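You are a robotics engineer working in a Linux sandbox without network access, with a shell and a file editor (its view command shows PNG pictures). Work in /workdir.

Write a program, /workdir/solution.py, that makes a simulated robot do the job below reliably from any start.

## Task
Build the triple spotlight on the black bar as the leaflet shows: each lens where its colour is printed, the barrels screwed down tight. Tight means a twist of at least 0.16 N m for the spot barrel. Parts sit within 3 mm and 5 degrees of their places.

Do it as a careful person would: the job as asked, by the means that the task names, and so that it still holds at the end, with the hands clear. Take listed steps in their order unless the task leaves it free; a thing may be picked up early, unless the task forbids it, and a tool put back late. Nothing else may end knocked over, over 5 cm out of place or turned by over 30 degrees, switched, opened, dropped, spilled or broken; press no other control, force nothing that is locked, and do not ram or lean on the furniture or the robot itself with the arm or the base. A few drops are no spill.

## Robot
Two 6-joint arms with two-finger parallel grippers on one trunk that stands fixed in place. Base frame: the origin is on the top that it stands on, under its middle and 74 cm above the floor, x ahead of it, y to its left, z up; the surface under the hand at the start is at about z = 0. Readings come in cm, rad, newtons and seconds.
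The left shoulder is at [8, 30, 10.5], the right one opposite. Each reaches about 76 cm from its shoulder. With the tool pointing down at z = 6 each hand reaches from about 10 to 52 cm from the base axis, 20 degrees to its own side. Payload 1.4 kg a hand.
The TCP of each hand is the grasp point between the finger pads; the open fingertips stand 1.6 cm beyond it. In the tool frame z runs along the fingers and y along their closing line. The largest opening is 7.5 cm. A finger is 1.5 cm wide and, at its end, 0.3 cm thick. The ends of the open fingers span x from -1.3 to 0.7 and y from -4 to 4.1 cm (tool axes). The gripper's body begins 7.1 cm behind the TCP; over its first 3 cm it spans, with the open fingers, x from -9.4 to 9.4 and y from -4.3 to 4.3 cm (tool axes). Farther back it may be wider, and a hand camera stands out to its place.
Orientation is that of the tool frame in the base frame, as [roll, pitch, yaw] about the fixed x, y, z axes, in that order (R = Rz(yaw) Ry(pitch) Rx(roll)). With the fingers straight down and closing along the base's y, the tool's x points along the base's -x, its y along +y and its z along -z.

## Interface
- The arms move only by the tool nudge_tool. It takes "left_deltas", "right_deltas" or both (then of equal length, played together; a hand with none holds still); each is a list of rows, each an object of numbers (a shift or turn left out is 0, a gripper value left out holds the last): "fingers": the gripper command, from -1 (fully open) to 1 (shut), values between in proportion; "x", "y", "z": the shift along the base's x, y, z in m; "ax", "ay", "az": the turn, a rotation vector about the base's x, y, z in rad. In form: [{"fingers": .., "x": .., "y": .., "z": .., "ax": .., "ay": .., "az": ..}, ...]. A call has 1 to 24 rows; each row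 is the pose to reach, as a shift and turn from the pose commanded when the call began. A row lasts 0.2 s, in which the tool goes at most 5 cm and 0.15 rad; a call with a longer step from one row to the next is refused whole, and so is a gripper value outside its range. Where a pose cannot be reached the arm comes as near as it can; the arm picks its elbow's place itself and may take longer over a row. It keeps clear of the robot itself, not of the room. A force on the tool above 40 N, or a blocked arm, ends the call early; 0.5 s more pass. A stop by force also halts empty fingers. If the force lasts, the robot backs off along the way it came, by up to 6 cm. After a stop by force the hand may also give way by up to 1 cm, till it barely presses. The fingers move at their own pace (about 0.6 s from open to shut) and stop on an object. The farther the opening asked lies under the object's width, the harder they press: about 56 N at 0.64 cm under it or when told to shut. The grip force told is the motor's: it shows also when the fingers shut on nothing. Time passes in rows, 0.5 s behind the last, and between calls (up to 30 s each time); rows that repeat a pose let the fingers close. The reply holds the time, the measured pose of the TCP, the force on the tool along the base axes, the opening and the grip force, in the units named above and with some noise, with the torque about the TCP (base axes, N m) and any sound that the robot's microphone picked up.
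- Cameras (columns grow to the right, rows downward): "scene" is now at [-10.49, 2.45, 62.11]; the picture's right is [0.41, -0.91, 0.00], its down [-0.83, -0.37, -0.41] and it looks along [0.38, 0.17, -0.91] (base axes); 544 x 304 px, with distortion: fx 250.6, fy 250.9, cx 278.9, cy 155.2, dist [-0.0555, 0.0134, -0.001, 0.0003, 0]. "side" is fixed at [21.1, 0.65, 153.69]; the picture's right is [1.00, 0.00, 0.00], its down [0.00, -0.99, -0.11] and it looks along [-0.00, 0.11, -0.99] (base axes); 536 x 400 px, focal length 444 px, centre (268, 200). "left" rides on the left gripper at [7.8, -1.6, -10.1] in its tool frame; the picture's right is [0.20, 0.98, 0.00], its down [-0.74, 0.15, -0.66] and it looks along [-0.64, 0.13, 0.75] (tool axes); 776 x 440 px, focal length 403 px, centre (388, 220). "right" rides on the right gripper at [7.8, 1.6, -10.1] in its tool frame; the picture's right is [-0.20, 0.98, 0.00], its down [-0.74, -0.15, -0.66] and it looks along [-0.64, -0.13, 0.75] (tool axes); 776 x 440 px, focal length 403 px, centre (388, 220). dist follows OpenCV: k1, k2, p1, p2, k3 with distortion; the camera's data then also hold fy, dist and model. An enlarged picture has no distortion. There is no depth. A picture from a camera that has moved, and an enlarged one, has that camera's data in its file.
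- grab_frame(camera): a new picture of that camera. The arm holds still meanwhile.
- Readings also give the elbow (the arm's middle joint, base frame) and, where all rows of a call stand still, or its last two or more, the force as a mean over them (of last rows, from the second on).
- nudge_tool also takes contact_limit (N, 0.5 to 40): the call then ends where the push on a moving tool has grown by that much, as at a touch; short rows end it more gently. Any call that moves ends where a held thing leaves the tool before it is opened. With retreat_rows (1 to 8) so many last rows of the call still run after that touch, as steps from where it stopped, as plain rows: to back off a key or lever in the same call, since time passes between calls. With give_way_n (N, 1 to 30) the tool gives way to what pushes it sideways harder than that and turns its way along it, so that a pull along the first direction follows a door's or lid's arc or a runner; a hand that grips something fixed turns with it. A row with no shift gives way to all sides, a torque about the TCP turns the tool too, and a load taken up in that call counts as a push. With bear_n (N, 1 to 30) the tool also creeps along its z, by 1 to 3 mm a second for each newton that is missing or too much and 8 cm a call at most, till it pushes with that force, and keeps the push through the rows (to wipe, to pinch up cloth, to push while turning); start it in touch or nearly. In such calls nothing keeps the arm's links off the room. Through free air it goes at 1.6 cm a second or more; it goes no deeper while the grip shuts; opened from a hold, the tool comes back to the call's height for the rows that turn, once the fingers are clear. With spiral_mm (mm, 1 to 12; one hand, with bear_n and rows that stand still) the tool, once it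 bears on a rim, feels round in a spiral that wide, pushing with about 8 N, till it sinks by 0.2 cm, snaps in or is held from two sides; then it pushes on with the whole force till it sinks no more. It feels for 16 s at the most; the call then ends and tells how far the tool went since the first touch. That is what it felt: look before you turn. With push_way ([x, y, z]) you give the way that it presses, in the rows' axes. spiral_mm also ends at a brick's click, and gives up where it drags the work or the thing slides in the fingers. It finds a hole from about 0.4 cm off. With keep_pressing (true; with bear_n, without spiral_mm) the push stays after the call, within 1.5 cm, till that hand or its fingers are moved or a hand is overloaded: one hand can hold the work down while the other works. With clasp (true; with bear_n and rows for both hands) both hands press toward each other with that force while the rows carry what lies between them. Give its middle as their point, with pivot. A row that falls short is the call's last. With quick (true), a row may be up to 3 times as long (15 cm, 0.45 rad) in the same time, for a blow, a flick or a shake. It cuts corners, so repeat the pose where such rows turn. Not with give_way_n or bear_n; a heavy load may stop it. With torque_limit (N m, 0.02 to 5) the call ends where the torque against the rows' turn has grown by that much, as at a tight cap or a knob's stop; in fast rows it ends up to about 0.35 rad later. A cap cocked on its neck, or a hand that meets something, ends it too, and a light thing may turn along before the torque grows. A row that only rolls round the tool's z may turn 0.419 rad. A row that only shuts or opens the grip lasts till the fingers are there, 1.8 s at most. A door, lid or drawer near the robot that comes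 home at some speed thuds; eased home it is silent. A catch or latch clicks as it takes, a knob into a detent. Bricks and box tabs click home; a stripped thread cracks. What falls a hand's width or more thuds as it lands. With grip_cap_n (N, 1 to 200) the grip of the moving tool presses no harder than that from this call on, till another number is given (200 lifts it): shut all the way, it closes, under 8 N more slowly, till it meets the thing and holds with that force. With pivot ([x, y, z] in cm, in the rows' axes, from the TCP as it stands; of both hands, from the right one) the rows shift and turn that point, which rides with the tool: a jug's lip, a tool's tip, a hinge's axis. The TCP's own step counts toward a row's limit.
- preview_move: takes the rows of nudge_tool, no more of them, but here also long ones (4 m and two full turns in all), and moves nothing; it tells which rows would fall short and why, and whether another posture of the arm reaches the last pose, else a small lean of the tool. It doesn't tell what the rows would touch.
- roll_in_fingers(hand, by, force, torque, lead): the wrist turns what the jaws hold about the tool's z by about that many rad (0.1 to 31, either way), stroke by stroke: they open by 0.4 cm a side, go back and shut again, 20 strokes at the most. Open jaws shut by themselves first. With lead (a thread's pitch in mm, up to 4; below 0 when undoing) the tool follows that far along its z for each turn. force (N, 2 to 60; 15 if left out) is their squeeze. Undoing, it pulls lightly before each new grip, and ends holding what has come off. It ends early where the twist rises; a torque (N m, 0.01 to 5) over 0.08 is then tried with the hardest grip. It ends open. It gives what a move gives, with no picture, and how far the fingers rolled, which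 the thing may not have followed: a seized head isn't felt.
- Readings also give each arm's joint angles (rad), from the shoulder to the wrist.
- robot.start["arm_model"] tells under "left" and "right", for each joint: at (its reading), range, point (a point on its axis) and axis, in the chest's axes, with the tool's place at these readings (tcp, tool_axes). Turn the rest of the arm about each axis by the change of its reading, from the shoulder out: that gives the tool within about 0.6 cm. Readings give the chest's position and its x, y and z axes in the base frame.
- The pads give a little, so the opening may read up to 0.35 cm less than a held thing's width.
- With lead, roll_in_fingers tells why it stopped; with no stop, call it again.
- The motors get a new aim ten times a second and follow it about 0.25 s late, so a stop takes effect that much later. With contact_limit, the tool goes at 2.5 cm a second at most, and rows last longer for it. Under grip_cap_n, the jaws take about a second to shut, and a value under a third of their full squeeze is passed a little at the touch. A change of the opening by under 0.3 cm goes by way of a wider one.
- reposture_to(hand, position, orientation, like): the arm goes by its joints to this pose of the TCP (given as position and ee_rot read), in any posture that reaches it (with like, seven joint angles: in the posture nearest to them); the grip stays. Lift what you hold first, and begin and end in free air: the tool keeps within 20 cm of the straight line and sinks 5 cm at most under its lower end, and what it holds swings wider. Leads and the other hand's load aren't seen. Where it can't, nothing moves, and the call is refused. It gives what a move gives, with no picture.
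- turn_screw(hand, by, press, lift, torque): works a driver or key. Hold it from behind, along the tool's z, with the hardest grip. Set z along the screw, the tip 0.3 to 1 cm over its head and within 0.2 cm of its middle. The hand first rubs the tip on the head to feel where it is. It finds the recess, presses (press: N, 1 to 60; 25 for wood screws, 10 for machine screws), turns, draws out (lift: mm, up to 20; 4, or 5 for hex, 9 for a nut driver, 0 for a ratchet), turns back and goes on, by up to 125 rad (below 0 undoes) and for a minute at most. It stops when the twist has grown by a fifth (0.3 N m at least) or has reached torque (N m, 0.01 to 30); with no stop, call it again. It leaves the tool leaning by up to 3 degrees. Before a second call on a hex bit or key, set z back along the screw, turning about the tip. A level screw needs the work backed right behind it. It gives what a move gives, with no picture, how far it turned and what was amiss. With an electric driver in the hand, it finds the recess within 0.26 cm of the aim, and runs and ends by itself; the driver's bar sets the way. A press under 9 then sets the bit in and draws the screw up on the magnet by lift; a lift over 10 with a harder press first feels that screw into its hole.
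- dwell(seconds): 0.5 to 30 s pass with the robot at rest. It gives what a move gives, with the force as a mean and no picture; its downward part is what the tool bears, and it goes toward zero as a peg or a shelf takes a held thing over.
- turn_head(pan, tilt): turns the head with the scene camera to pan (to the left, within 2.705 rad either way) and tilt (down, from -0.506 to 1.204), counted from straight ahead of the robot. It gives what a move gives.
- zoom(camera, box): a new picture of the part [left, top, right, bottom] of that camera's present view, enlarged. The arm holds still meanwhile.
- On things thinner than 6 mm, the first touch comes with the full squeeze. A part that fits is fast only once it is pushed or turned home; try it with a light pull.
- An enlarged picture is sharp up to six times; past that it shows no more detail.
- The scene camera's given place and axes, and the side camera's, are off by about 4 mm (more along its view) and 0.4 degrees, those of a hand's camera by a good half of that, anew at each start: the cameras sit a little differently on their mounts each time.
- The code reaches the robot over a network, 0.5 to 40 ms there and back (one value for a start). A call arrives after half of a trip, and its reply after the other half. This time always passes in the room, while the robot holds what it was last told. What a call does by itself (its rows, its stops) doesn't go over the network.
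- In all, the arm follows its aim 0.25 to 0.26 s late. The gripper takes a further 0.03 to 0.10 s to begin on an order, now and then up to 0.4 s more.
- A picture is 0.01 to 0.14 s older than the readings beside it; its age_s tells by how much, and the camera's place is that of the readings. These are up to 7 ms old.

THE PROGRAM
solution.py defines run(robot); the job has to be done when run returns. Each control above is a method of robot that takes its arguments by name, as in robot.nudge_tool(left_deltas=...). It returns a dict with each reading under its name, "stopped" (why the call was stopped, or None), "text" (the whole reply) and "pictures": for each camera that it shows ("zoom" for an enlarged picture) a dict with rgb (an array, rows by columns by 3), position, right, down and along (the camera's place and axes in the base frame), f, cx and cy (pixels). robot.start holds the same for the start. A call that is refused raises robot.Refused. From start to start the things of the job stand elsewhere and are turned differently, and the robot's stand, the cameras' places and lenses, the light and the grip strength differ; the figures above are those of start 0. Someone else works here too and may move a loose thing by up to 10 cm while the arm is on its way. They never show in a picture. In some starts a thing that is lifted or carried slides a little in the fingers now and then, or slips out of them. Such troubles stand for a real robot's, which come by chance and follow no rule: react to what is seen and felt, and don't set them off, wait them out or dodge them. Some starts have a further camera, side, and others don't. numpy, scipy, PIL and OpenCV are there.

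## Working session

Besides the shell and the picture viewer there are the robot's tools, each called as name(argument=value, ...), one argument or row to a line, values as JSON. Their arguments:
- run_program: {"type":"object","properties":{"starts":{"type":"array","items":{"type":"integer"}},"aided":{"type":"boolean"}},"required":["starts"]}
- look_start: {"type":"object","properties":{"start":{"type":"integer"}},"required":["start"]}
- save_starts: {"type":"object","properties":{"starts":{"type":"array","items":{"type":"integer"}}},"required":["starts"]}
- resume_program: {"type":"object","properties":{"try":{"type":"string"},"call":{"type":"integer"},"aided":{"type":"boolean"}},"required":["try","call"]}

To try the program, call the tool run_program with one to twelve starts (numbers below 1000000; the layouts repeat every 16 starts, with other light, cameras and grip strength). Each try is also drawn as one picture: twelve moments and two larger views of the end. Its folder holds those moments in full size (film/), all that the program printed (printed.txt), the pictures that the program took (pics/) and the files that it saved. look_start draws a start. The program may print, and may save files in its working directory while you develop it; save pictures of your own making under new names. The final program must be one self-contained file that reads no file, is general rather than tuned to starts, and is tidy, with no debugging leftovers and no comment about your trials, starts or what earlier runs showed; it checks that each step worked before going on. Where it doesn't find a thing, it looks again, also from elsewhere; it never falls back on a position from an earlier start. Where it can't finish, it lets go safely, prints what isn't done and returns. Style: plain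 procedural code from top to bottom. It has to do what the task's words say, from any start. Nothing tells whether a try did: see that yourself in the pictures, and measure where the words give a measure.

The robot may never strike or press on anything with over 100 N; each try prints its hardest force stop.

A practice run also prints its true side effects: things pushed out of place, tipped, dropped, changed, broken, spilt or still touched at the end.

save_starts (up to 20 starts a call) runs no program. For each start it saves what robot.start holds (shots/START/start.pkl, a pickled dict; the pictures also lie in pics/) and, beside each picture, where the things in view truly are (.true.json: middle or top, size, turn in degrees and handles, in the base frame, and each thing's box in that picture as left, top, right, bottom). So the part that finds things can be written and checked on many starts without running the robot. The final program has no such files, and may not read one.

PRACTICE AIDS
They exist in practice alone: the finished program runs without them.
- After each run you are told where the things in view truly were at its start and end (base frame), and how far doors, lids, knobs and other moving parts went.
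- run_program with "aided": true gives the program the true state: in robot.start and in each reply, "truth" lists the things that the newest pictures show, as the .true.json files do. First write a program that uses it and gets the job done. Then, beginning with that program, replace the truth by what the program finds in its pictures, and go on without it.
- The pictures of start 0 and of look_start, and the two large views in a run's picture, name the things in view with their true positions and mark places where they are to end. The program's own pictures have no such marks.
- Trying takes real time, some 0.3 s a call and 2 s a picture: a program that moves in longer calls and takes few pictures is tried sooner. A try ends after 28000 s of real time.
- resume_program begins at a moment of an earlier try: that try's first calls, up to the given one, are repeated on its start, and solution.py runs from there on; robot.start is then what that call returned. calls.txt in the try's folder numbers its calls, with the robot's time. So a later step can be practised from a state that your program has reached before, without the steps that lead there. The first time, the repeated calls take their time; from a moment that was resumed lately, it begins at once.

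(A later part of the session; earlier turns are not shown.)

```bash
cd /workdir && ls && wc -l src/*.py && cat dev/trace.py && cat dev/devlog.py && cat build.sh
```

```text
build.sh
dev
mont.py
pics
runs
shots
solution.py
src
start0
  100 src/10_head.py
  121 src/20_geom.py
  289 src/30_track.py
  150 src/35_find.py
  251 src/40_move.py
  252 src/50_plan.py
  170 src/60_map.py
  323 src/70_handle.py
  112 src/80_run.py
 1768 total


# ---- dev tracing
import time as _time, traceback as _tb
np.set_printoptions(precision=2, suppress=True, linewidth=200)
_T = dict(f=open('trace.txt', 'w'), robot=None, depth=0, n=0, view=None, items=[], tag='', t0=_time.time(), simt=0)
def _log(*a): print('%4d' % (_T['robot']._n if _T['robot'] else 0), ' ' * _T['depth'], *a, file=_T['f'], flush=True)
def _pv(T): return np.r_[T[:3, 3] * 10, np.degrees(turn_vector(T))].round(1)
def _bias(h): return np.r_[np.degrees(ARMS[h]['slant']), ARMS[h]['rise'] * 10].round(1)
def _flush():
    if _T['view'] is not None:
        im = _T['view']['rgb'][:, :, ::-1].copy()
        for key, (px, c) in _T['items'].items():
            col = (0, 255, 0) if key == 'bar' else (0, 0, 255)
            for q in px: cv2.circle(im, (int(q[0] * 16 - 8), int(q[1] * 16 - 8)), 18, col, -1, cv2.LINE_AA, 4)
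        cv2.putText(im, ' '.join('%s %.2f' % (k, c) for k, (p, c) in _T['items'].items()), (3, 34), 0, .6, (0, 255, 255), 2)
        cv2.imwrite('o%04d.jpg' % _T['vn'], im, [cv2.IMWRITE_JPEG_QUALITY, 85])
    _T['view'] = None
_fit0 = fit_edges
def fit_edges(view, group, placed, spread, blockers=(), reach=0.25):
    P, c = _fit0(view, group, placed, spread, blockers, reach)
    if _T['view'] is not view: _flush(); _T.update(view=view, items={}, vn=_T['robot']._n)
    _T['items'][group[0][0]] = (project(view, visible_edges(view, group, P, blockers)[:, :3]), c)
    _T.setdefault('confs', []).append('%s %.2f' % (group[0][0], c))
    return P, c
_loc0 = locate
def locate(view, group, placed, centre, doubt, blockers):
    n = len(_T.setdefault('confs', [])); P, c = _loc0(view, group, placed, centre, doubt, blockers)
    _T['confs'][n:] = ['bar %.2f' % c]
    if _T['view'] is view: _T['items']['bar'] = (project(view, visible_edges(view, group, P, blockers)[:, :3]), c)
    return P, c
def _confs():
    s = ','.join(_T.get('confs', [])); _T['confs'] = []; return '[' + s + ']'
def _wrap(name, before=None, after=None):
    fn = globals()[name]
    def w(*a, **k):
        pre = before(*a, **k) if before else None
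        if isinstance(pre, str): _log(name, pre)
        _T['depth'] += 1
        try: r = fn(*a, **k)
        except Setback as e:
            _log('!!', name, e, _confs()); _flush(); raise
        finally: _T['depth'] -= 1
        if after: _log(name, *after(r, pre, *a, **k))
        return r
    globals()[name] = w
def _said(r): return [l for l in r['text'].split('\n') if l and not l.startswith(('left_', 'right_', 'left j', 'right j', 'chest', 'head', 'time', 'Picture', 'picture'))]
_send0 = send
def send(robot, hand, commands, **o):
    r = _send0(robot, hand, commands, **o); _T['simt'] = r['time']
    s = _said(r)
    if r['stopped'] or s or 'torque_limit' in o: _log('send', hand, o, 'F', r[hand + '_force'], 'M', r[hand + '_wrist_torque'], r['stopped'] or '', s or '')
    return r
_wrap('survey', lambda *a: '', lambda r, p, robot, w: (_confs(), w['colours'], _pv(w['bar']), [(t['kind'], *t['pose'][:2, 3].round().astype(int).tolist()) for t in w['loose']], dict(missing(w)), [len(s) for s in w['stacks']]))
_wrap('calibrate_mount', None, lambda r, p, robot, h: (h, r, _confs()))
_wrap('approach', lambda robot, w, m: '%s %s at %s seat %d spot %s cost %.1f tilt %g head %.2f->%.2f  t=%.0f real=%.0f' % (m['hand'], label(m['thing']), m['thing']['pose'][:2, 3].round(1), m['seat'], m['spot'], m['cost'], m['tilt'], m['heading'], m['end_heading'], _T['simt'], _time.time() - _T['t0']), lambda r, *a: (r,))
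_wrap('sight_part', lambda robot, h, t, *a: t['pose'].copy(), lambda r, p, robot, h, t, *a: (r, _confs(), 'change', _pv(inverse(p) @ t['pose']), 'bias', _bias(h)))
_wrap('grip', None, lambda r, p, robot, h, *k: (r, ARMS[h]['width']))
_wrap('measure', lambda robot, w, h, *a: (w['bar'].copy(), ARMS[h]['held']['pose'].copy()), lambda r, p, robot, w, h, *a: (_confs(), 'rel', _pv(r), 'inhand', _pv(inverse(p[1]) @ ARMS[h]['held']['pose']), 'bar', _pv(inverse(p[0]) @ w['bar'])[:2], 'bias', _bias(h)))
_fp0 = fit_part
def fit_part(*a, **k):
    r = _fp0(*a, **k); _T['part'] = r[0]; return r
_wrap('inspect', None, lambda r, p, robot, w, h, seat, t: (_confs(), _pv(inverse(seat_pose(w, t['kind'], seat, t['end_yaw'])) @ _T['part']), 'bias', _bias(h)))
_wrap('sink_by', lambda robot, h, d, **k: tool_now(h)[2, 3], lambda r, p, robot, h, d, **k: ('%.2f went %.2f' % (d, p - tool_now(h)[2, 3]), 'F', r[h + '_force']))
for _n in ('pick_up', 'mount', 'set_down', 'screw_down', 'withdraw'): _wrap(_n, lambda *a: '')
_wrap('vantage', None, lambda r, p, robot, w, h, t: (_pv(inverse(t) @ r)[:3],))
_wrap('plan_strokes', None, lambda r, *a: (r[0], r[1], len(r[2])))
_wrap('stroke', None, lambda r, p, robot, h, g, snug: (snug, r, [(t['yaw'], t['centre'][2]) for t in robot._last.get('truth', []) if t['name'] == 'spot barrel' and t['centre'][2] > 4]))
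_run0 = run
def run(robot):
    robot = _Log(robot); _T['robot'] = robot
    try: _run0(robot)
    except Exception: _log(_tb.format_exc()); raise
    finally: _flush(); _log('end t=%.0f real=%.0f' % (_T['simt'], _time.time() - _T['t0']))


class _Log:
    def __init__(self, robot):
        import pickle
        self._r = robot; self.start = robot.start; self.Refused = robot.Refused
        self._f = open('log.pkl', 'wb'); self._p = pickle; self._n = 0
        self._put('start', {}, robot.start)
    def _put(self, name, kw, r):
        q = dict(r)
        if 'pictures' in q:
            q['pictures'] = {k: dict(v, rgb=cv2.imencode('.jpg', v['rgb'][:, :, ::-1], [cv2.IMWRITE_JPEG_QUALITY, 97, cv2.IMWRITE_JPEG_SAMPLING_FACTOR, cv2.IMWRITE_JPEG_SAMPLING_FACTOR_444])[1]) for k, v in q['pictures'].items()}
        self._p.dump((name, kw, q), self._f); self._f.flush()
    def note(self, tag, **kw):
        self._p.dump(('note', tag, kw), self._f); self._f.flush()
    def __getattr__(self, name):
        fn = getattr(self._r, name)
        def call(**kw):
            import time; t = time.time(); r = fn(**kw); self._n += 1; self._last = r; self._put(name, kw, dict(r, real=(t, time.time()))); return r
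        return call
#!/bin/bash
cd /workdir
if [ "$1" = final ]; then cat src/*.py > solution.py; else cat src/*.py dev/devlog.py dev/trace.py $@ > solution.py; fi
python3 -c "import ast;ast.parse(open('/workdir/solution.py').read())" && wc -l solution.py
```

```bash
cd /workdir && cat src/10_head.py src/20_geom.py src/30_track.py
```

```text
"""Builds the triple spotlight: heat sinks, LED modules, reflector cups, lenses, barrels.

The head camera maps the table. Each grasp and each insertion is then steered by the hand's
camera, which fits edge models of the parts, and is checked by another look afterwards.
Lengths are in cm, angles in rad, poses are 4 x 4 matrices in the base frame.
"""
import itertools
from collections import Counter

import cv2
import numpy as np
from scipy import ndimage
from scipy.spatial.transform import Rotation

HANDS = ("left", "right")
UP = np.array([0.0, 0.0, 1.0])

# The arm: joint ranges, how far friction keeps each joint behind its command, and the run-up that settles this.
LOW = np.array([-2.58, -1.536, 0.035, -1.536, -1.536, -2.06])
HIGH = np.array([2.58, 2.06, 3.054, 1.5, 1.536, 2.06])
LAG_RISING = np.array([0.0087, 0.017, 0.018, 0.024, 0.018, 0.014])
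LAG_FALLING = np.array([0.0087, 0.026, 0.018, 0.024, 0.018, 0.014])
RUN_UP = np.array([0.012, 0.016, 0.016, 0.02, 0.02, 0.02])
READING_SIGNS = {"left": np.array([-1, 1, 1, 1, -1, -1]), "right": np.ones(6)}
WRIST_TO_TCP = np.array([4.4, 0.0, 16.63])

# A finger's outline in the tool frame: x, distance outward from the pad, z.
FINGER_INNER = np.array([[0.6, 0, 1.48], [-0.51, 0, 1.48], [-1.73, 0, 0.13], [-4.99, 0.23, -3.4]])
FINGER_OUTER = np.array([[0.6, 0.26, 1.48], [0.6, 0.75, -1.24], [0.6, 2.15, -4.6]])

# The parts, each in a frame at the middle of its underside.
# solids: cylinders (radius, bottom, top); rings: circular edges (radius, height); face: the clearest of them;
# tip: height of the fingertips in the grasp; seat: its height when fitted; depth: how far it slides in.
PARTS = {
    "sink": dict(solids=[(2.1, 1.0, 2.8)], rings=[(2.04, 2.8), (2.1, 2.74), (2.1, 1.0)],
                 face=(2.08, 2.8), tip=1.45, seat=2.4, depth=1.0),
    "led": dict(solids=[(2.0, 0.0, 0.6), (1.35, 0.6, 1.2)],
                rings=[(2.0, 0.6), (2.0, 0.0), (1.35, 0.6), (1.35, 1.2), (1.04, 1.2)],
                face=(2.0, 0.6), tip=0.14, seat=5.2, depth=0.8),
    "cup": dict(solids=[(2.2, 0.5, 2.3)], rings=[(1.96, 2.3), (2.2, 2.3), (2.2, 0.5)],
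                face=(2.1, 2.3), tip=1.0, seat=5.9, depth=0.5),
    "lens": dict(solids=[(2.2, 0.4, 1.2)], rings=[(2.12, 1.2), (2.2, 1.115), (2.2, 0.4)],
                 face=(2.17, 1.15), tip=0.72, seat=7.8, depth=0.4),
    "barrel": dict(solids=[(2.8, 0.0, 7.0)], rings=[(1.93, 7.0), (2.72, 7.0), (2.8, 6.9), (2.8, 0.0)],
                   face=(1.93, 7.0), tip=4.2, seat=2.4, depth=6.6),
}
ORDER, KEYED = list(PARTS), ("sink", "led")
SEATS = (-10.0, 0.0, 10.0)
PIN_OFFSET, PIN_RADIUS = 1.7, 0.2
NOTCH_HALF_WIDTH, NOTCH_ROOT = 0.26, 1.45
BAR_HALF_LENGTH, BAR_HALF_WIDTH, BAR_TOP = 15.4, 4.2, 2.4
COLLAR_RADIUS, COLLAR_TOP, THREAD_START, POCKET = 2.33, 3.4, 0.5, (1.54, 1.04)

# How the parts look along circles (radius, height[, half of the arc that faces the camera]): the ranges of
# warmth and lightness, compared with the table's, of the lightness's spread and of its deepest dip.
GREY, EVEN = (-0.75, -0.18), (0.0, 0.09)
LOOKS = {
    ("sink", None): {(0.6, 2.8): dict(warmth=GREY, lightness=(-0.05, 9), spread=EVEN),
                     (1.2, 2.8): dict(spread=EVEN), (1.7, 3.1): dict(warmth=GREY, dip=(0.25, 9))},
    ("led", None): {(0.4, 0.7): dict(warmth=(0.3, 9)), (1.2, 1.2): dict(warmth=GREY, lightness=(0.4, 9)),
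                    (1.7, 0.6): dict(warmth=GREY, lightness=(0.35, 9))},
    ("cup", None): {(1.3, 2.3): dict(warmth=GREY, lightness=(-0.6, 0.7), spread=(0.11, 9)),
                    (2.08, 2.3): dict(warmth=(-0.75, -0.1), lightness=(-9, 0.05)),
                    (2.2, 1.4, 1.0): dict(lightness=(-9, -0.2))},
    ("lens", "amber"): {(r, 1.2): dict(warmth=(0.45, 9), lightness=(-0.3, 9), dip=(0, 0.5)) for r in (0.6, 1.7)},
    ("lens", "white"): {(r, 1.2): dict(warmth=GREY, lightness=(0.45, 9), dip=(0, 0.2)) for r in (0.6, 1.2, 1.7)},
    ("lens", "blue"): {(r, 1.2): dict(warmth=(-9, -1.0), spread=(0, 0.2)) for r in (0.6, 1.7)},
    ("barrel", None): {(1.2, 7.0): dict(warmth=(-0.75, 0.1), lightness=(-9, 0.3)),
                       (2.36, 7.0): dict(warmth=GREY, lightness=(0.5, 9), spread=(0, 0.15)),
                       (2.8, 5.0, 1.0): dict(warmth=GREY, lightness=(0.0, 9))},
}
MAP_LOW, MAP_HIGH = np.array([-20.0, -85.0]), np.array([85.0, 85.0])

# The grasps to choose from.
TILTS = np.array([0.0, 0.1, 0.2, 0.3, 0.45, 0.6, -0.2, -0.35, -0.5, -0.65])
HEADINGS = np.arange(48) * np.pi / 24

# The merit that a model's fit to a picture has to have, and the merit that leaves no doubt.
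CONFIRMED, CERTAIN = 0.5, 0.65

# The doubt about a thing's place, lean and yaw as a hand sees it: after a long, a short and a tiny move;
# for a part on the way down to it; for a part that is held, that has been let go and that has slid.
FAR, NEAR, CLOSE = (1.2, 0.05, 0.05), (0.45, 0.025, 0.025), (0.2, 0.01, 0.01)
ABOVE, BESIDE = (0.6, 0.04, 0.05), (0.25, 0.015, 0.03)
HELD, LET_GO, SLID = (0.15, 0.015, 0.03), (0.25, 0.04, 0.05), (0.8, 0.15, 0.1)

# Grips in N: the light one slips on a barrel that has come down. Twists in N m, as read with the wrist's friction.
FIRM_GRIP, LIGHT_GRIP = 25, 12
SNUG_TWIST, TIGHT_TWIST = 0.17, 0.4

# A barrel that stops before it has been turned this far is not down.
LEAST_TURN = 4 * np.pi

# Where a hand looks for what the head cannot see: the arm's swing and reach, and the hand's turn.
LOOKOUTS = ((0.7, 16, 1.6), (0.55, 30, 1.2), (0.0, 22, 0.0), (-0.7, 20, -1.4), (0.7, 24, 0.0), (-0.7, 24, 0.0),
            (-0.5, 34, -1.4), (-0.5, 34, 1.4))

ARMS = {}


# ---------------------------------------------------------------- geometry

def turn(vector):
    return cv2.Rodrigues(np.array(vector, float))[0]


def turn_vector(matrix):
    return Rotation.from_matrix(matrix[:3, :3]).as_rotvec()


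def pose(position=(0, 0, 0), rotation=np.eye(3)):
    matrix = np.eye(4)
    matrix[:3, :3], matrix[:3, 3] = rotation, position
    return matrix


def upright(position, yaw=0.0):
    return pose(position, turn([0, 0, yaw]))


def inverse(matrix):
    return np.linalg.inv(matrix)


def carry(matrix, points):
    return np.asarray(points, float) @ matrix[:3, :3].T + matrix[:3, 3]


def raised(matrix, height):
    return pose(UP * height) @ matrix


def about(point, rotation):
    return pose(point - rotation @ point, rotation)


def yaw_of(matrix):
    return np.arctan2(matrix[1, 0] - matrix[0, 1], matrix[0, 0] + matrix[1, 1])


def lean_of(matrix):
    return np.arccos(np.clip(matrix[2, 2], -1, 1))


def wrapped(angle, period=2 * np.pi):
    return (angle + period / 2) % period - period / 2


def unit(vectors):
    return vectors / np.maximum(np.linalg.norm(vectors, axis=-1, keepdims=True), 1e-9)


def read_pose(hand, joints):
    """Forward kinematics: the tool's pose as the robot reads it."""
    rotation = turn([0, 0, joints[0]])
    position = ARMS[hand]["shoulder"] + rotation @ [2.0, 0, 0]
    for angle, link in zip(joints[1:4], ([0, 0, 26.4], [-6.0, 0, 24.5], [0, 0, 7.4])):
        rotation = rotation @ turn([0, angle, 0])
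        position = position + rotation @ link
    rotation = rotation @ turn([joints[4], 0, 0]) @ turn([0, 0, joints[5]])
    return pose(position + rotation @ WRIST_TO_TCP, rotation)


def read_joints(hand, tool):
    """Inverse kinematics of a pose as read, elbow up; None where the arm is too short."""
    wrist = carry(tool, -WRIST_TO_TCP) - ARMS[hand]["shoulder"]
    swing = np.arctan2(wrist[1], wrist[0])
    local = turn([0, 0, -swing]) @ tool[:3, :3]
    pitch = np.arctan2(local[0, 2], local[2, 2]) % (2 * np.pi)
    out = np.hypot(wrist[0], wrist[1]) - 2.0 - 7.4 * np.sin(pitch)
    high = wrist[2] - 7.4 * np.cos(pitch)
    upper, fore = 26.4, np.hypot(6.0, 24.5)
    cosine = (out ** 2 + high ** 2 - upper ** 2 - fore ** 2) / (2 * upper * fore)
    if abs(cosine) > 0.99:
        return None
    bend = np.arccos(cosine)
    shoulder = np.arctan2(out, high) - np.arctan2(fore * np.sin(bend), upper + fore * cosine)
    elbow = bend + np.arctan2(6.0, 24.5)
    return np.array([swing, shoulder, elbow, pitch - shoulder - elbow,
                     -np.arcsin(np.clip(local[1, 2], -1, 1)), np.arctan2(local[1, 0], local[1, 1])])


def slant_at(hand, position):
    """The turn from the tool as read to the true tool; it swings round with the arm."""
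    return turn(turn([0, 0, bearing(hand, position)]) @ ARMS[hand]["slant"])


def tool_pose(hand, joints):
    """The tool's true pose, as far as the camera has shown it."""
    tool = read_pose(hand, joints)
    return pose(tool[:3, 3] + UP * ARMS[hand]["rise"], slant_at(hand, tool[:3, 3]) @ tool[:3, :3])


def joints_for(hand, tool):
    return read_joints(hand, pose(tool[:3, 3] - UP * ARMS[hand]["rise"], slant_at(hand, tool[:3, 3]).T @ tool[:3, :3]))


def upper_limits(joints):
    """The wrist comes to its stop at a lower reading as the arm stretches."""
    return HIGH - [0, 0, 0, 0.12 * max(0.0, 1.75 - joints[2]), 0, 0]


def joint_room(joints):
    """How far the joints are from the nearest end of their ranges."""
    return -1.0 if joints is None else min((joints - LOW).min(), (upper_limits(joints) - joints).min())


def tool_now(hand):
    return tool_pose(hand, ARMS[hand]["read"])


def pointing(heading, tilt=0.0):
    """Fingers down, their camera looking toward the heading, and leaning that way by the tilt."""
    return turn([0, 0, heading]) @ turn([0, -tilt, 0]) @ np.diag([-1.0, 1.0, -1.0])


def bearing(hand, point):
    offset = point[:2] - ARMS[hand]["shoulder"][:2]
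    return np.arctan2(offset[1], offset[0])


# ---------------------------------------------------------------- edge models and their fit to a picture

def circle(radius, height, centre=0.0, count=56):
    """An edge is an array of rows: a point and the direction of the edge there."""
    angle = (np.arange(count) + 0.5) * 2 * np.pi / count
    cos, sin = np.cos(angle), np.sin(angle)
    return np.c_[centre + radius * cos, radius * sin, np.full(count, height), -sin, cos, 0 * cos]


def segment(start, end, count):
    start, end = np.array(start, float), np.array(end, float)
    share = np.linspace(0.1, 0.9, count)[:, None]
    return np.c_[start + share * (end - start), np.tile(unit(end - start), (count, 1))]


def flanks(radius, bottom, top, eye, centre=0.0, count=5):
    """The two straight outlines of a standing cylinder."""
    toward = np.arctan2(eye[1], eye[0] - centre)
    spread = np.arccos(min(1.0, radius / np.hypot(eye[1], eye[0] - centre)))
    feet = [(centre + radius * np.cos(a), radius * np.sin(a)) for a in (toward - spread, toward + spread)]
    return np.vstack([segment((x, y, bottom), (x, y, top), count) for x, y in feet])


def keyed_edges(kind, eye):
    """The edges that show how a part is turned: a sink's pins, an LED's notches."""
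    edges = []
    for side in (-1, 1):
        if kind == "sink":
            foot = circle(PIN_RADIUS, 2.8, side * PIN_OFFSET, 28)
            facing = np.cross(foot[:, 3:], eye - foot[:, :3])[:, 2] < 0
            edges += [flanks(PIN_RADIUS, 2.8, 3.35, eye, side * PIN_OFFSET, 6), foot[facing]]
        if kind == "led":
            root, rim = side * NOTCH_ROOT, side * 1.98
            edges.append(segment((root, -NOTCH_HALF_WIDTH, 0.6), (root, NOTCH_HALF_WIDTH, 0.6), 4))
            for y in (-NOTCH_HALF_WIDTH, NOTCH_HALF_WIDTH):
                edges += [segment((root, y, 0.6), (rim, y, 0.6), 6), segment((rim, y, 0), (rim, y, 0.6), 4)]
    return edges


def bar_edges():
    edges = []
    for x in SEATS:
        edges += [circle(COLLAR_RADIUS, COLLAR_TOP, x, 40), circle(2.42, BAR_TOP, x, 40)]
        corners = [(x + i * POCKET[0], j * POCKET[1], COLLAR_TOP) for i, j in ((1, 1), (-1, 1), (-1, -1), (1, -1))]
        edges += [segment(a, b, 7) for a, b in zip(corners, corners[1:] + corners[:1])]
    for side in (-1, 1):
        x, y, z = side * BAR_HALF_LENGTH, side * BAR_HALF_WIDTH, BAR_TOP - 0.1
        edges += [segment((-18, y, z), (18, y, z), 100), segment((x, -y, z), (x, y, z), 24)]
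    return edges


def edges_of(kind, eye):
    if kind == "bar":
        return np.vstack(bar_edges())
    rings = np.vstack([circle(radius, height) for radius, height in PARTS[kind]["rings"]])
    if kind == "led":
        rings = rings[(np.abs(rings[:, 1]) > NOTCH_HALF_WIDTH + 0.05) | (np.abs(rings[:, 0]) < 1.5)]
    return np.vstack([rings] + [flanks(*solid, eye) for solid in PARTS[kind]["solids"]] + keyed_edges(kind, eye))


def solids_of(kind, placed):
    if kind == "bar":
        return [(placed @ pose((x, 0, 0)), COLLAR_RADIUS, BAR_TOP, COLLAR_TOP) for x in SEATS]
    return [(placed, *solid) for solid in PARTS[kind]["solids"]]


def hidden(points, eye, solids, margin):
    """Which points lie behind one of the cylinders, these being grown by the margin."""
    result = np.zeros(len(points), bool)
    for placed, radius, bottom, top in solids:
        start = carry(inverse(placed), points)
        ray = carry(inverse(placed), eye) - start
        ends = (np.array([[bottom - margin], [top + margin]]) - start[:, 2]) / ray[:, 2]
        first, last = np.maximum(ends.min(0), 0), np.minimum(ends.max(0), 1)
        nearest = -(start[:, :2] * ray[:, :2]).sum(1) / np.maximum((ray[:, :2] ** 2).sum(1), 1e-9)
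        closest = start[:, :2] + np.clip(nearest, first, np.maximum(first, last))[:, None] * ray[:, :2]
        result |= (first < last) & (np.linalg.norm(closest, axis=1) < radius + margin)
    return result


def project(view, points):
    local = carry(inverse(view["pose"]), points)
    return local[..., :2] / np.maximum(local[..., 2:], 0.5) * view["f"] + view["centre"]


def sample(image, pixels):
    pixels = np.clip(pixels - 0.5, -1e4, 1e4).astype(np.float32)
    return cv2.remap(image, pixels[..., 0], pixels[..., 1], cv2.INTER_LINEAR, borderMode=cv2.BORDER_REPLICATE)


def in_frame(view, pixels, border=3):
    return ((pixels > border) & (pixels < np.array(view["rgb"].shape[1::-1]) - border)).all(-1)


def finger_points(width, side):
    outline = np.vstack([FINGER_INNER, [[-8.5, 0.3, -6.5], [-8.5, 3.0, -6.5]], FINGER_OUTER, [[0.6, 0, -6.5]]])
    return (outline + [0, width / 2, 0]) * [1, side, 1]


def behind_fingers(view, points):
    result = np.zeros(len(points), bool)
    if "tool" not in view:
        return result
    pixels = project(view, points)
    across = carry(inverse(view["tool"]), points)[:, 1]
    for side in (-1, 1):
        hull = cv2.convexHull(project(view, carry(view["tool"], finger_points(view["width"], side))).astype(np.float32))
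        for index in np.flatnonzero(side * across > view["width"] / 2 + 0.15):
            result[index] |= cv2.pointPolygonTest(hull, tuple(pixels[index].tolist()), True) > -view["f"] * 0.01
    return result


def visible_edges(view, group, placed, blockers=()):
    """The edges in view, in the base frame, of a rigid group of (kind, pose within the group)."""
    eye = view["pose"][:3, 3]
    edges, own = [], []
    for kind, local in group:
        member = placed @ local
        rows = finger_edges(view["width"]) if kind == "fingers" else edges_of(kind, carry(inverse(member), eye))
        edges.append(np.c_[carry(member, rows[:, :3]), rows[:, 3:] @ member[:3, :3].T])
        own += [] if kind == "fingers" else solids_of(kind, member)
    edges = np.vstack(edges)
    others = [solid for kind, member in blockers for solid in solids_of(kind, member)]
    points = edges[:, :3]
    unseen = hidden(points, eye, own, -0.04) | hidden(points, eye, others, 0.12) | behind_fingers(view, points)
    return edges[~unseen & in_frame(view, project(view, points))]


def finger_edges(width):
    edges = []
    for side, outline in itertools.product((-1, 1), (FINGER_INNER, FINGER_OUTER)):
        corners = (outline + [0, width / 2, 0]) * [1, side, 1]
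        edges += [segment(a, b, 14) for a, b in zip(corners, corners[1:])]
    return np.vstack(edges)


def edge_pixels(view, edges):
    """Where the edges lie in the picture, and their unit normals there."""
    pixels = project(view, edges[:, :3])
    along = unit(project(view, edges[:, :3] + 0.01 * edges[:, 3:]) - pixels)
    return pixels, np.c_[along[:, 1], -along[:, 0]]


def direction_field(rgb, blur):
    """Per pixel, the direction of the edge as a doubled angle, its length near 1 on a clear edge."""
    image = cv2.GaussianBlur(np.sqrt(rgb.astype(np.float32)), (0, 0), blur)
    dx, dy = cv2.Sobel(image, -1, 1, 0) * blur / 8, cv2.Sobel(image, -1, 0, 1) * blur / 8
    strength = np.sqrt((dx * dx + dy * dy).sum(2))
    field = np.dstack([(dx * dx - dy * dy).sum(2), 2 * (dx * dy).sum(2)])
    return field / ((strength + 1e-6) * (strength + 0.35))[..., None]


def agreement(field, pixels, normals):
    values = sample(field, pixels)
    return (values[..., 0] * (normals[:, 0] ** 2 - normals[:, 1] ** 2)
            + values[..., 1] * 2 * normals[:, 0] * normals[:, 1]).mean(-1)


def pixels_per_cm(view, point):
    return view["f"] / max(carry(inverse(view["pose"]), point)[2], 1.0)


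def thinned(view, edges, spacing):
    """Edges spread evenly over the picture, about so many cm apart."""
    cells = project(view, edges[:, :3]) // (spacing * pixels_per_cm(view, edges[:, :3].mean(0)))
    return edges[np.unique(cells, axis=0, return_index=True)[1]]


def rigid_moves(values, centre):
    """The matrices for rows of six values: a shift, and a turn about the centre."""
    moves = np.tile(np.eye(4), (len(values), 1, 1))
    moves[:, :3, :3] = Rotation.from_rotvec(values[:, 3:]).as_matrix()
    moves[:, :3, 3] = values[:, :3] + centre - moves[:, :3, :3] @ centre
    return moves


def agreements(view, edges, moves, blur):
    """For many small rigid moves, how well the edges then agree with the picture."""
    edges = edges[::len(edges) // 200 + 1]
    field = direction_field(view["rgb"], max(1.0, blur * pixels_per_cm(view, edges[:, :3].mean(0))))
    normals = edge_pixels(view, edges)[1]
    scores = []
    for some in np.array_split(moves, len(moves) // 2000 + 1):
        points = edges[:, :3] @ some[:, :3, :3].transpose(0, 2, 1) + some[:, None, :3, 3]
        scores.append(agreement(field, project(view, points), normals))
    return np.concatenate(scores)


def search_moves(view, edges, centre, spread):
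    """A few likely moves, from a scatter that is narrowed stage by stage."""
    if len(edges) < 20:
        return []
    scatter = np.random.default_rng(0).normal
    tries = scatter(size=(int(25000 * spread[0]), 6)) * spread
    for blur in np.geomspace(max(spread[0] / 5, 0.08), 0.06, 2 + int(3 * spread[0])):
        scores = agreements(view, thinned(view, edges, 2 * blur), rigid_moves(tries, centre), blur)
        best = tries[np.argsort(0.002 * ((tries / spread) ** 2).sum(1) - scores)[:200]]
        steps = scatter(size=(6000, 6)) * blur * np.minimum(2 * spread / spread[0], np.repeat((1, 0.12), 3))
        tries = np.vstack([best, np.repeat(best, 30, axis=0) + steps])
    kept = []
    for option in best:
        if len(kept) < 4 and all(np.linalg.norm((option - other) * np.repeat((1, 8), 3)) > 0.5 for other in kept):
            kept.append(option)
    return rigid_moves(np.array(kept), centre)


def search_yaw(view, kind, placed, reach=np.pi / 2):
    """Turns a sink or an LED to where its pins or notches agree best with the picture."""
    if kind not in KEYED:
        return placed
    eye = view["pose"][:3, 3]
    field = direction_field(view["rgb"], max(1.0, 0.04 * pixels_per_cm(view, placed[:3, 3])))
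    options, scores = [placed @ upright((0, 0, 0), yaw) for yaw in np.arange(-reach, reach, 0.025)], []
    for option in options:
        rows = np.vstack(keyed_edges(kind, carry(inverse(option), eye)))
        edges = np.c_[carry(option, rows[:, :3]), rows[:, 3:] @ option[:3, :3].T]
        edges = edges[~hidden(edges[:, :3], eye, solids_of(kind, option), -0.04)]
        pixels, normals = edge_pixels(view, edges)
        scores.append(agreement(field, pixels[None], normals)[0] * len(edges))
    return options[int(np.argmax(scores))]


def edge_offsets(image, pixels, normals, reach):
    """Along each normal, how far off the likeliest edge lies, and how clear it is."""
    steps = np.arange(-reach - 1, reach + 1.01, 0.5)
    line = pixels[:, None] + steps[None, :, None] * normals[:, None]
    along = np.c_[-normals[:, 1], normals[:, 0]][:, None]
    profile = sum(sample(image, line + k * along) for k in (-1.5, 0, 1.5)) / 3
    slope = np.linalg.norm(profile[:, 2:] - profile[:, :-2], axis=2)
    before, here, after = slope[:, :-2], slope[:, 1:-1], slope[:, 2:]
    score = np.where((here >= after) & (here > before), np.sqrt(here) * np.exp(-(steps[2:-2] / reach) ** 2), 0)
    pick = np.arange(len(pixels)), score.argmax(1)
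    curve = np.minimum(before[pick] - 2 * here[pick] + after[pick], -1e-9)
    offsets = steps[2:-2][pick[1]] + np.clip(0.25 * (before[pick] - after[pick]) / curve, -0.5, 0.5)
    return offsets, np.clip(here[pick] / 0.35, 0, 1) ** 2 * (score.max(1) > 0)


def fit_edges(view, group, placed, expected, centre, spread, blockers=()):
    """Refines the pose of a group. The spread tells how far it may be shifted from the expected one, and turned.

    Returns the pose and its merit: the share of the edges in view that the picture confirms, less for an unlikely pose.
    """
    image = cv2.GaussianBlur(np.sqrt(view["rgb"].astype(np.float32)), (0, 0), 1.0)
    scale, change = pixels_per_cm(view, centre), placed @ inverse(expected)
    moved = np.r_[carry(change, centre) - centre, turn_vector(change)]
    for window in np.maximum(np.geomspace(0.2, 0.04, 8) * scale, 2.0):
        edges = visible_edges(view, group, placed, blockers)
        if len(edges) < 20:
            return placed, 0.0
        pixels, normals = edge_pixels(view, edges)
        offsets, clarity = edge_offsets(image, pixels, normals, window)
        local = carry(inverse(view["pose"]), edges[:, :3])
        pull = np.c_[normals, -(normals * local[:, :2]).sum(1) / local[:, 2]] * view["f"] / local[:, 2:]
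        pull = pull @ view["pose"][:3, :3].T
        jacobian = np.c_[pull, np.cross(edges[:, :3] - centre - moved[:3], pull)]
        step, noise = np.zeros(6), max(2.2, 0.055 * scale)
        for softness in (0.8, 0.5, 0.35, 0.3, 0.3):
            weights = clarity / (1 + ((offsets - jacobian @ step) / (softness * window)) ** 2) ** 2 / noise ** 2
            step = np.linalg.solve(jacobian.T @ (jacobian * weights[:, None]) + np.diag(spread ** -2.0),
                                   jacobian.T @ (weights * offsets) - moved / spread ** 2)
        moved += step
        placed = rigid_moves(moved[None], centre)[0] @ expected
    confirmed = np.mean((clarity > 0.25) & (np.abs(offsets - jacobian @ step) < max(1.3, 0.04 * scale)))
    return placed, confirmed - 0.004 * np.sum((moved / spread) ** 2)


def best_of(*fits):
    return max(fits, key=lambda fit: fit[1])


def locate(view, group, expected, centre, doubt, blockers=()):
    """The best pose of a group, and its merit. The doubt is that of its centre's place, of its lean and of its yaw."""
    spread = np.repeat(doubt, (3, 2, 1))
    moves = search_moves(view, visible_edges(view, group, expected, blockers), centre, spread)
    return best_of(*[fit_edges(view, group, move @ expected, expected, centre, spread, blockers)
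                     for move in [np.eye(4), *moves]])


def fit_part(view, kind, expected, doubt, yaw_reach=0.0):
    """The same for one part, whose yaw may be off by as much as the given reach."""
    centre = carry(expected, (0, 0, 0.6 * extent(kind)[1]))
    placed, merit = locate(view, alone(kind), expected, centre, doubt)
    if kind not in KEYED or not yaw_reach:
        return placed, merit
    placed = search_yaw(view, kind, placed, yaw_reach)
    expected = expected @ upright((0, 0, 0), yaw_of(inverse(expected) @ placed))
    return fit_edges(view, alone(kind), placed, expected, centre, np.repeat((*doubt[:2], 0.1), (3, 2, 1)))
```

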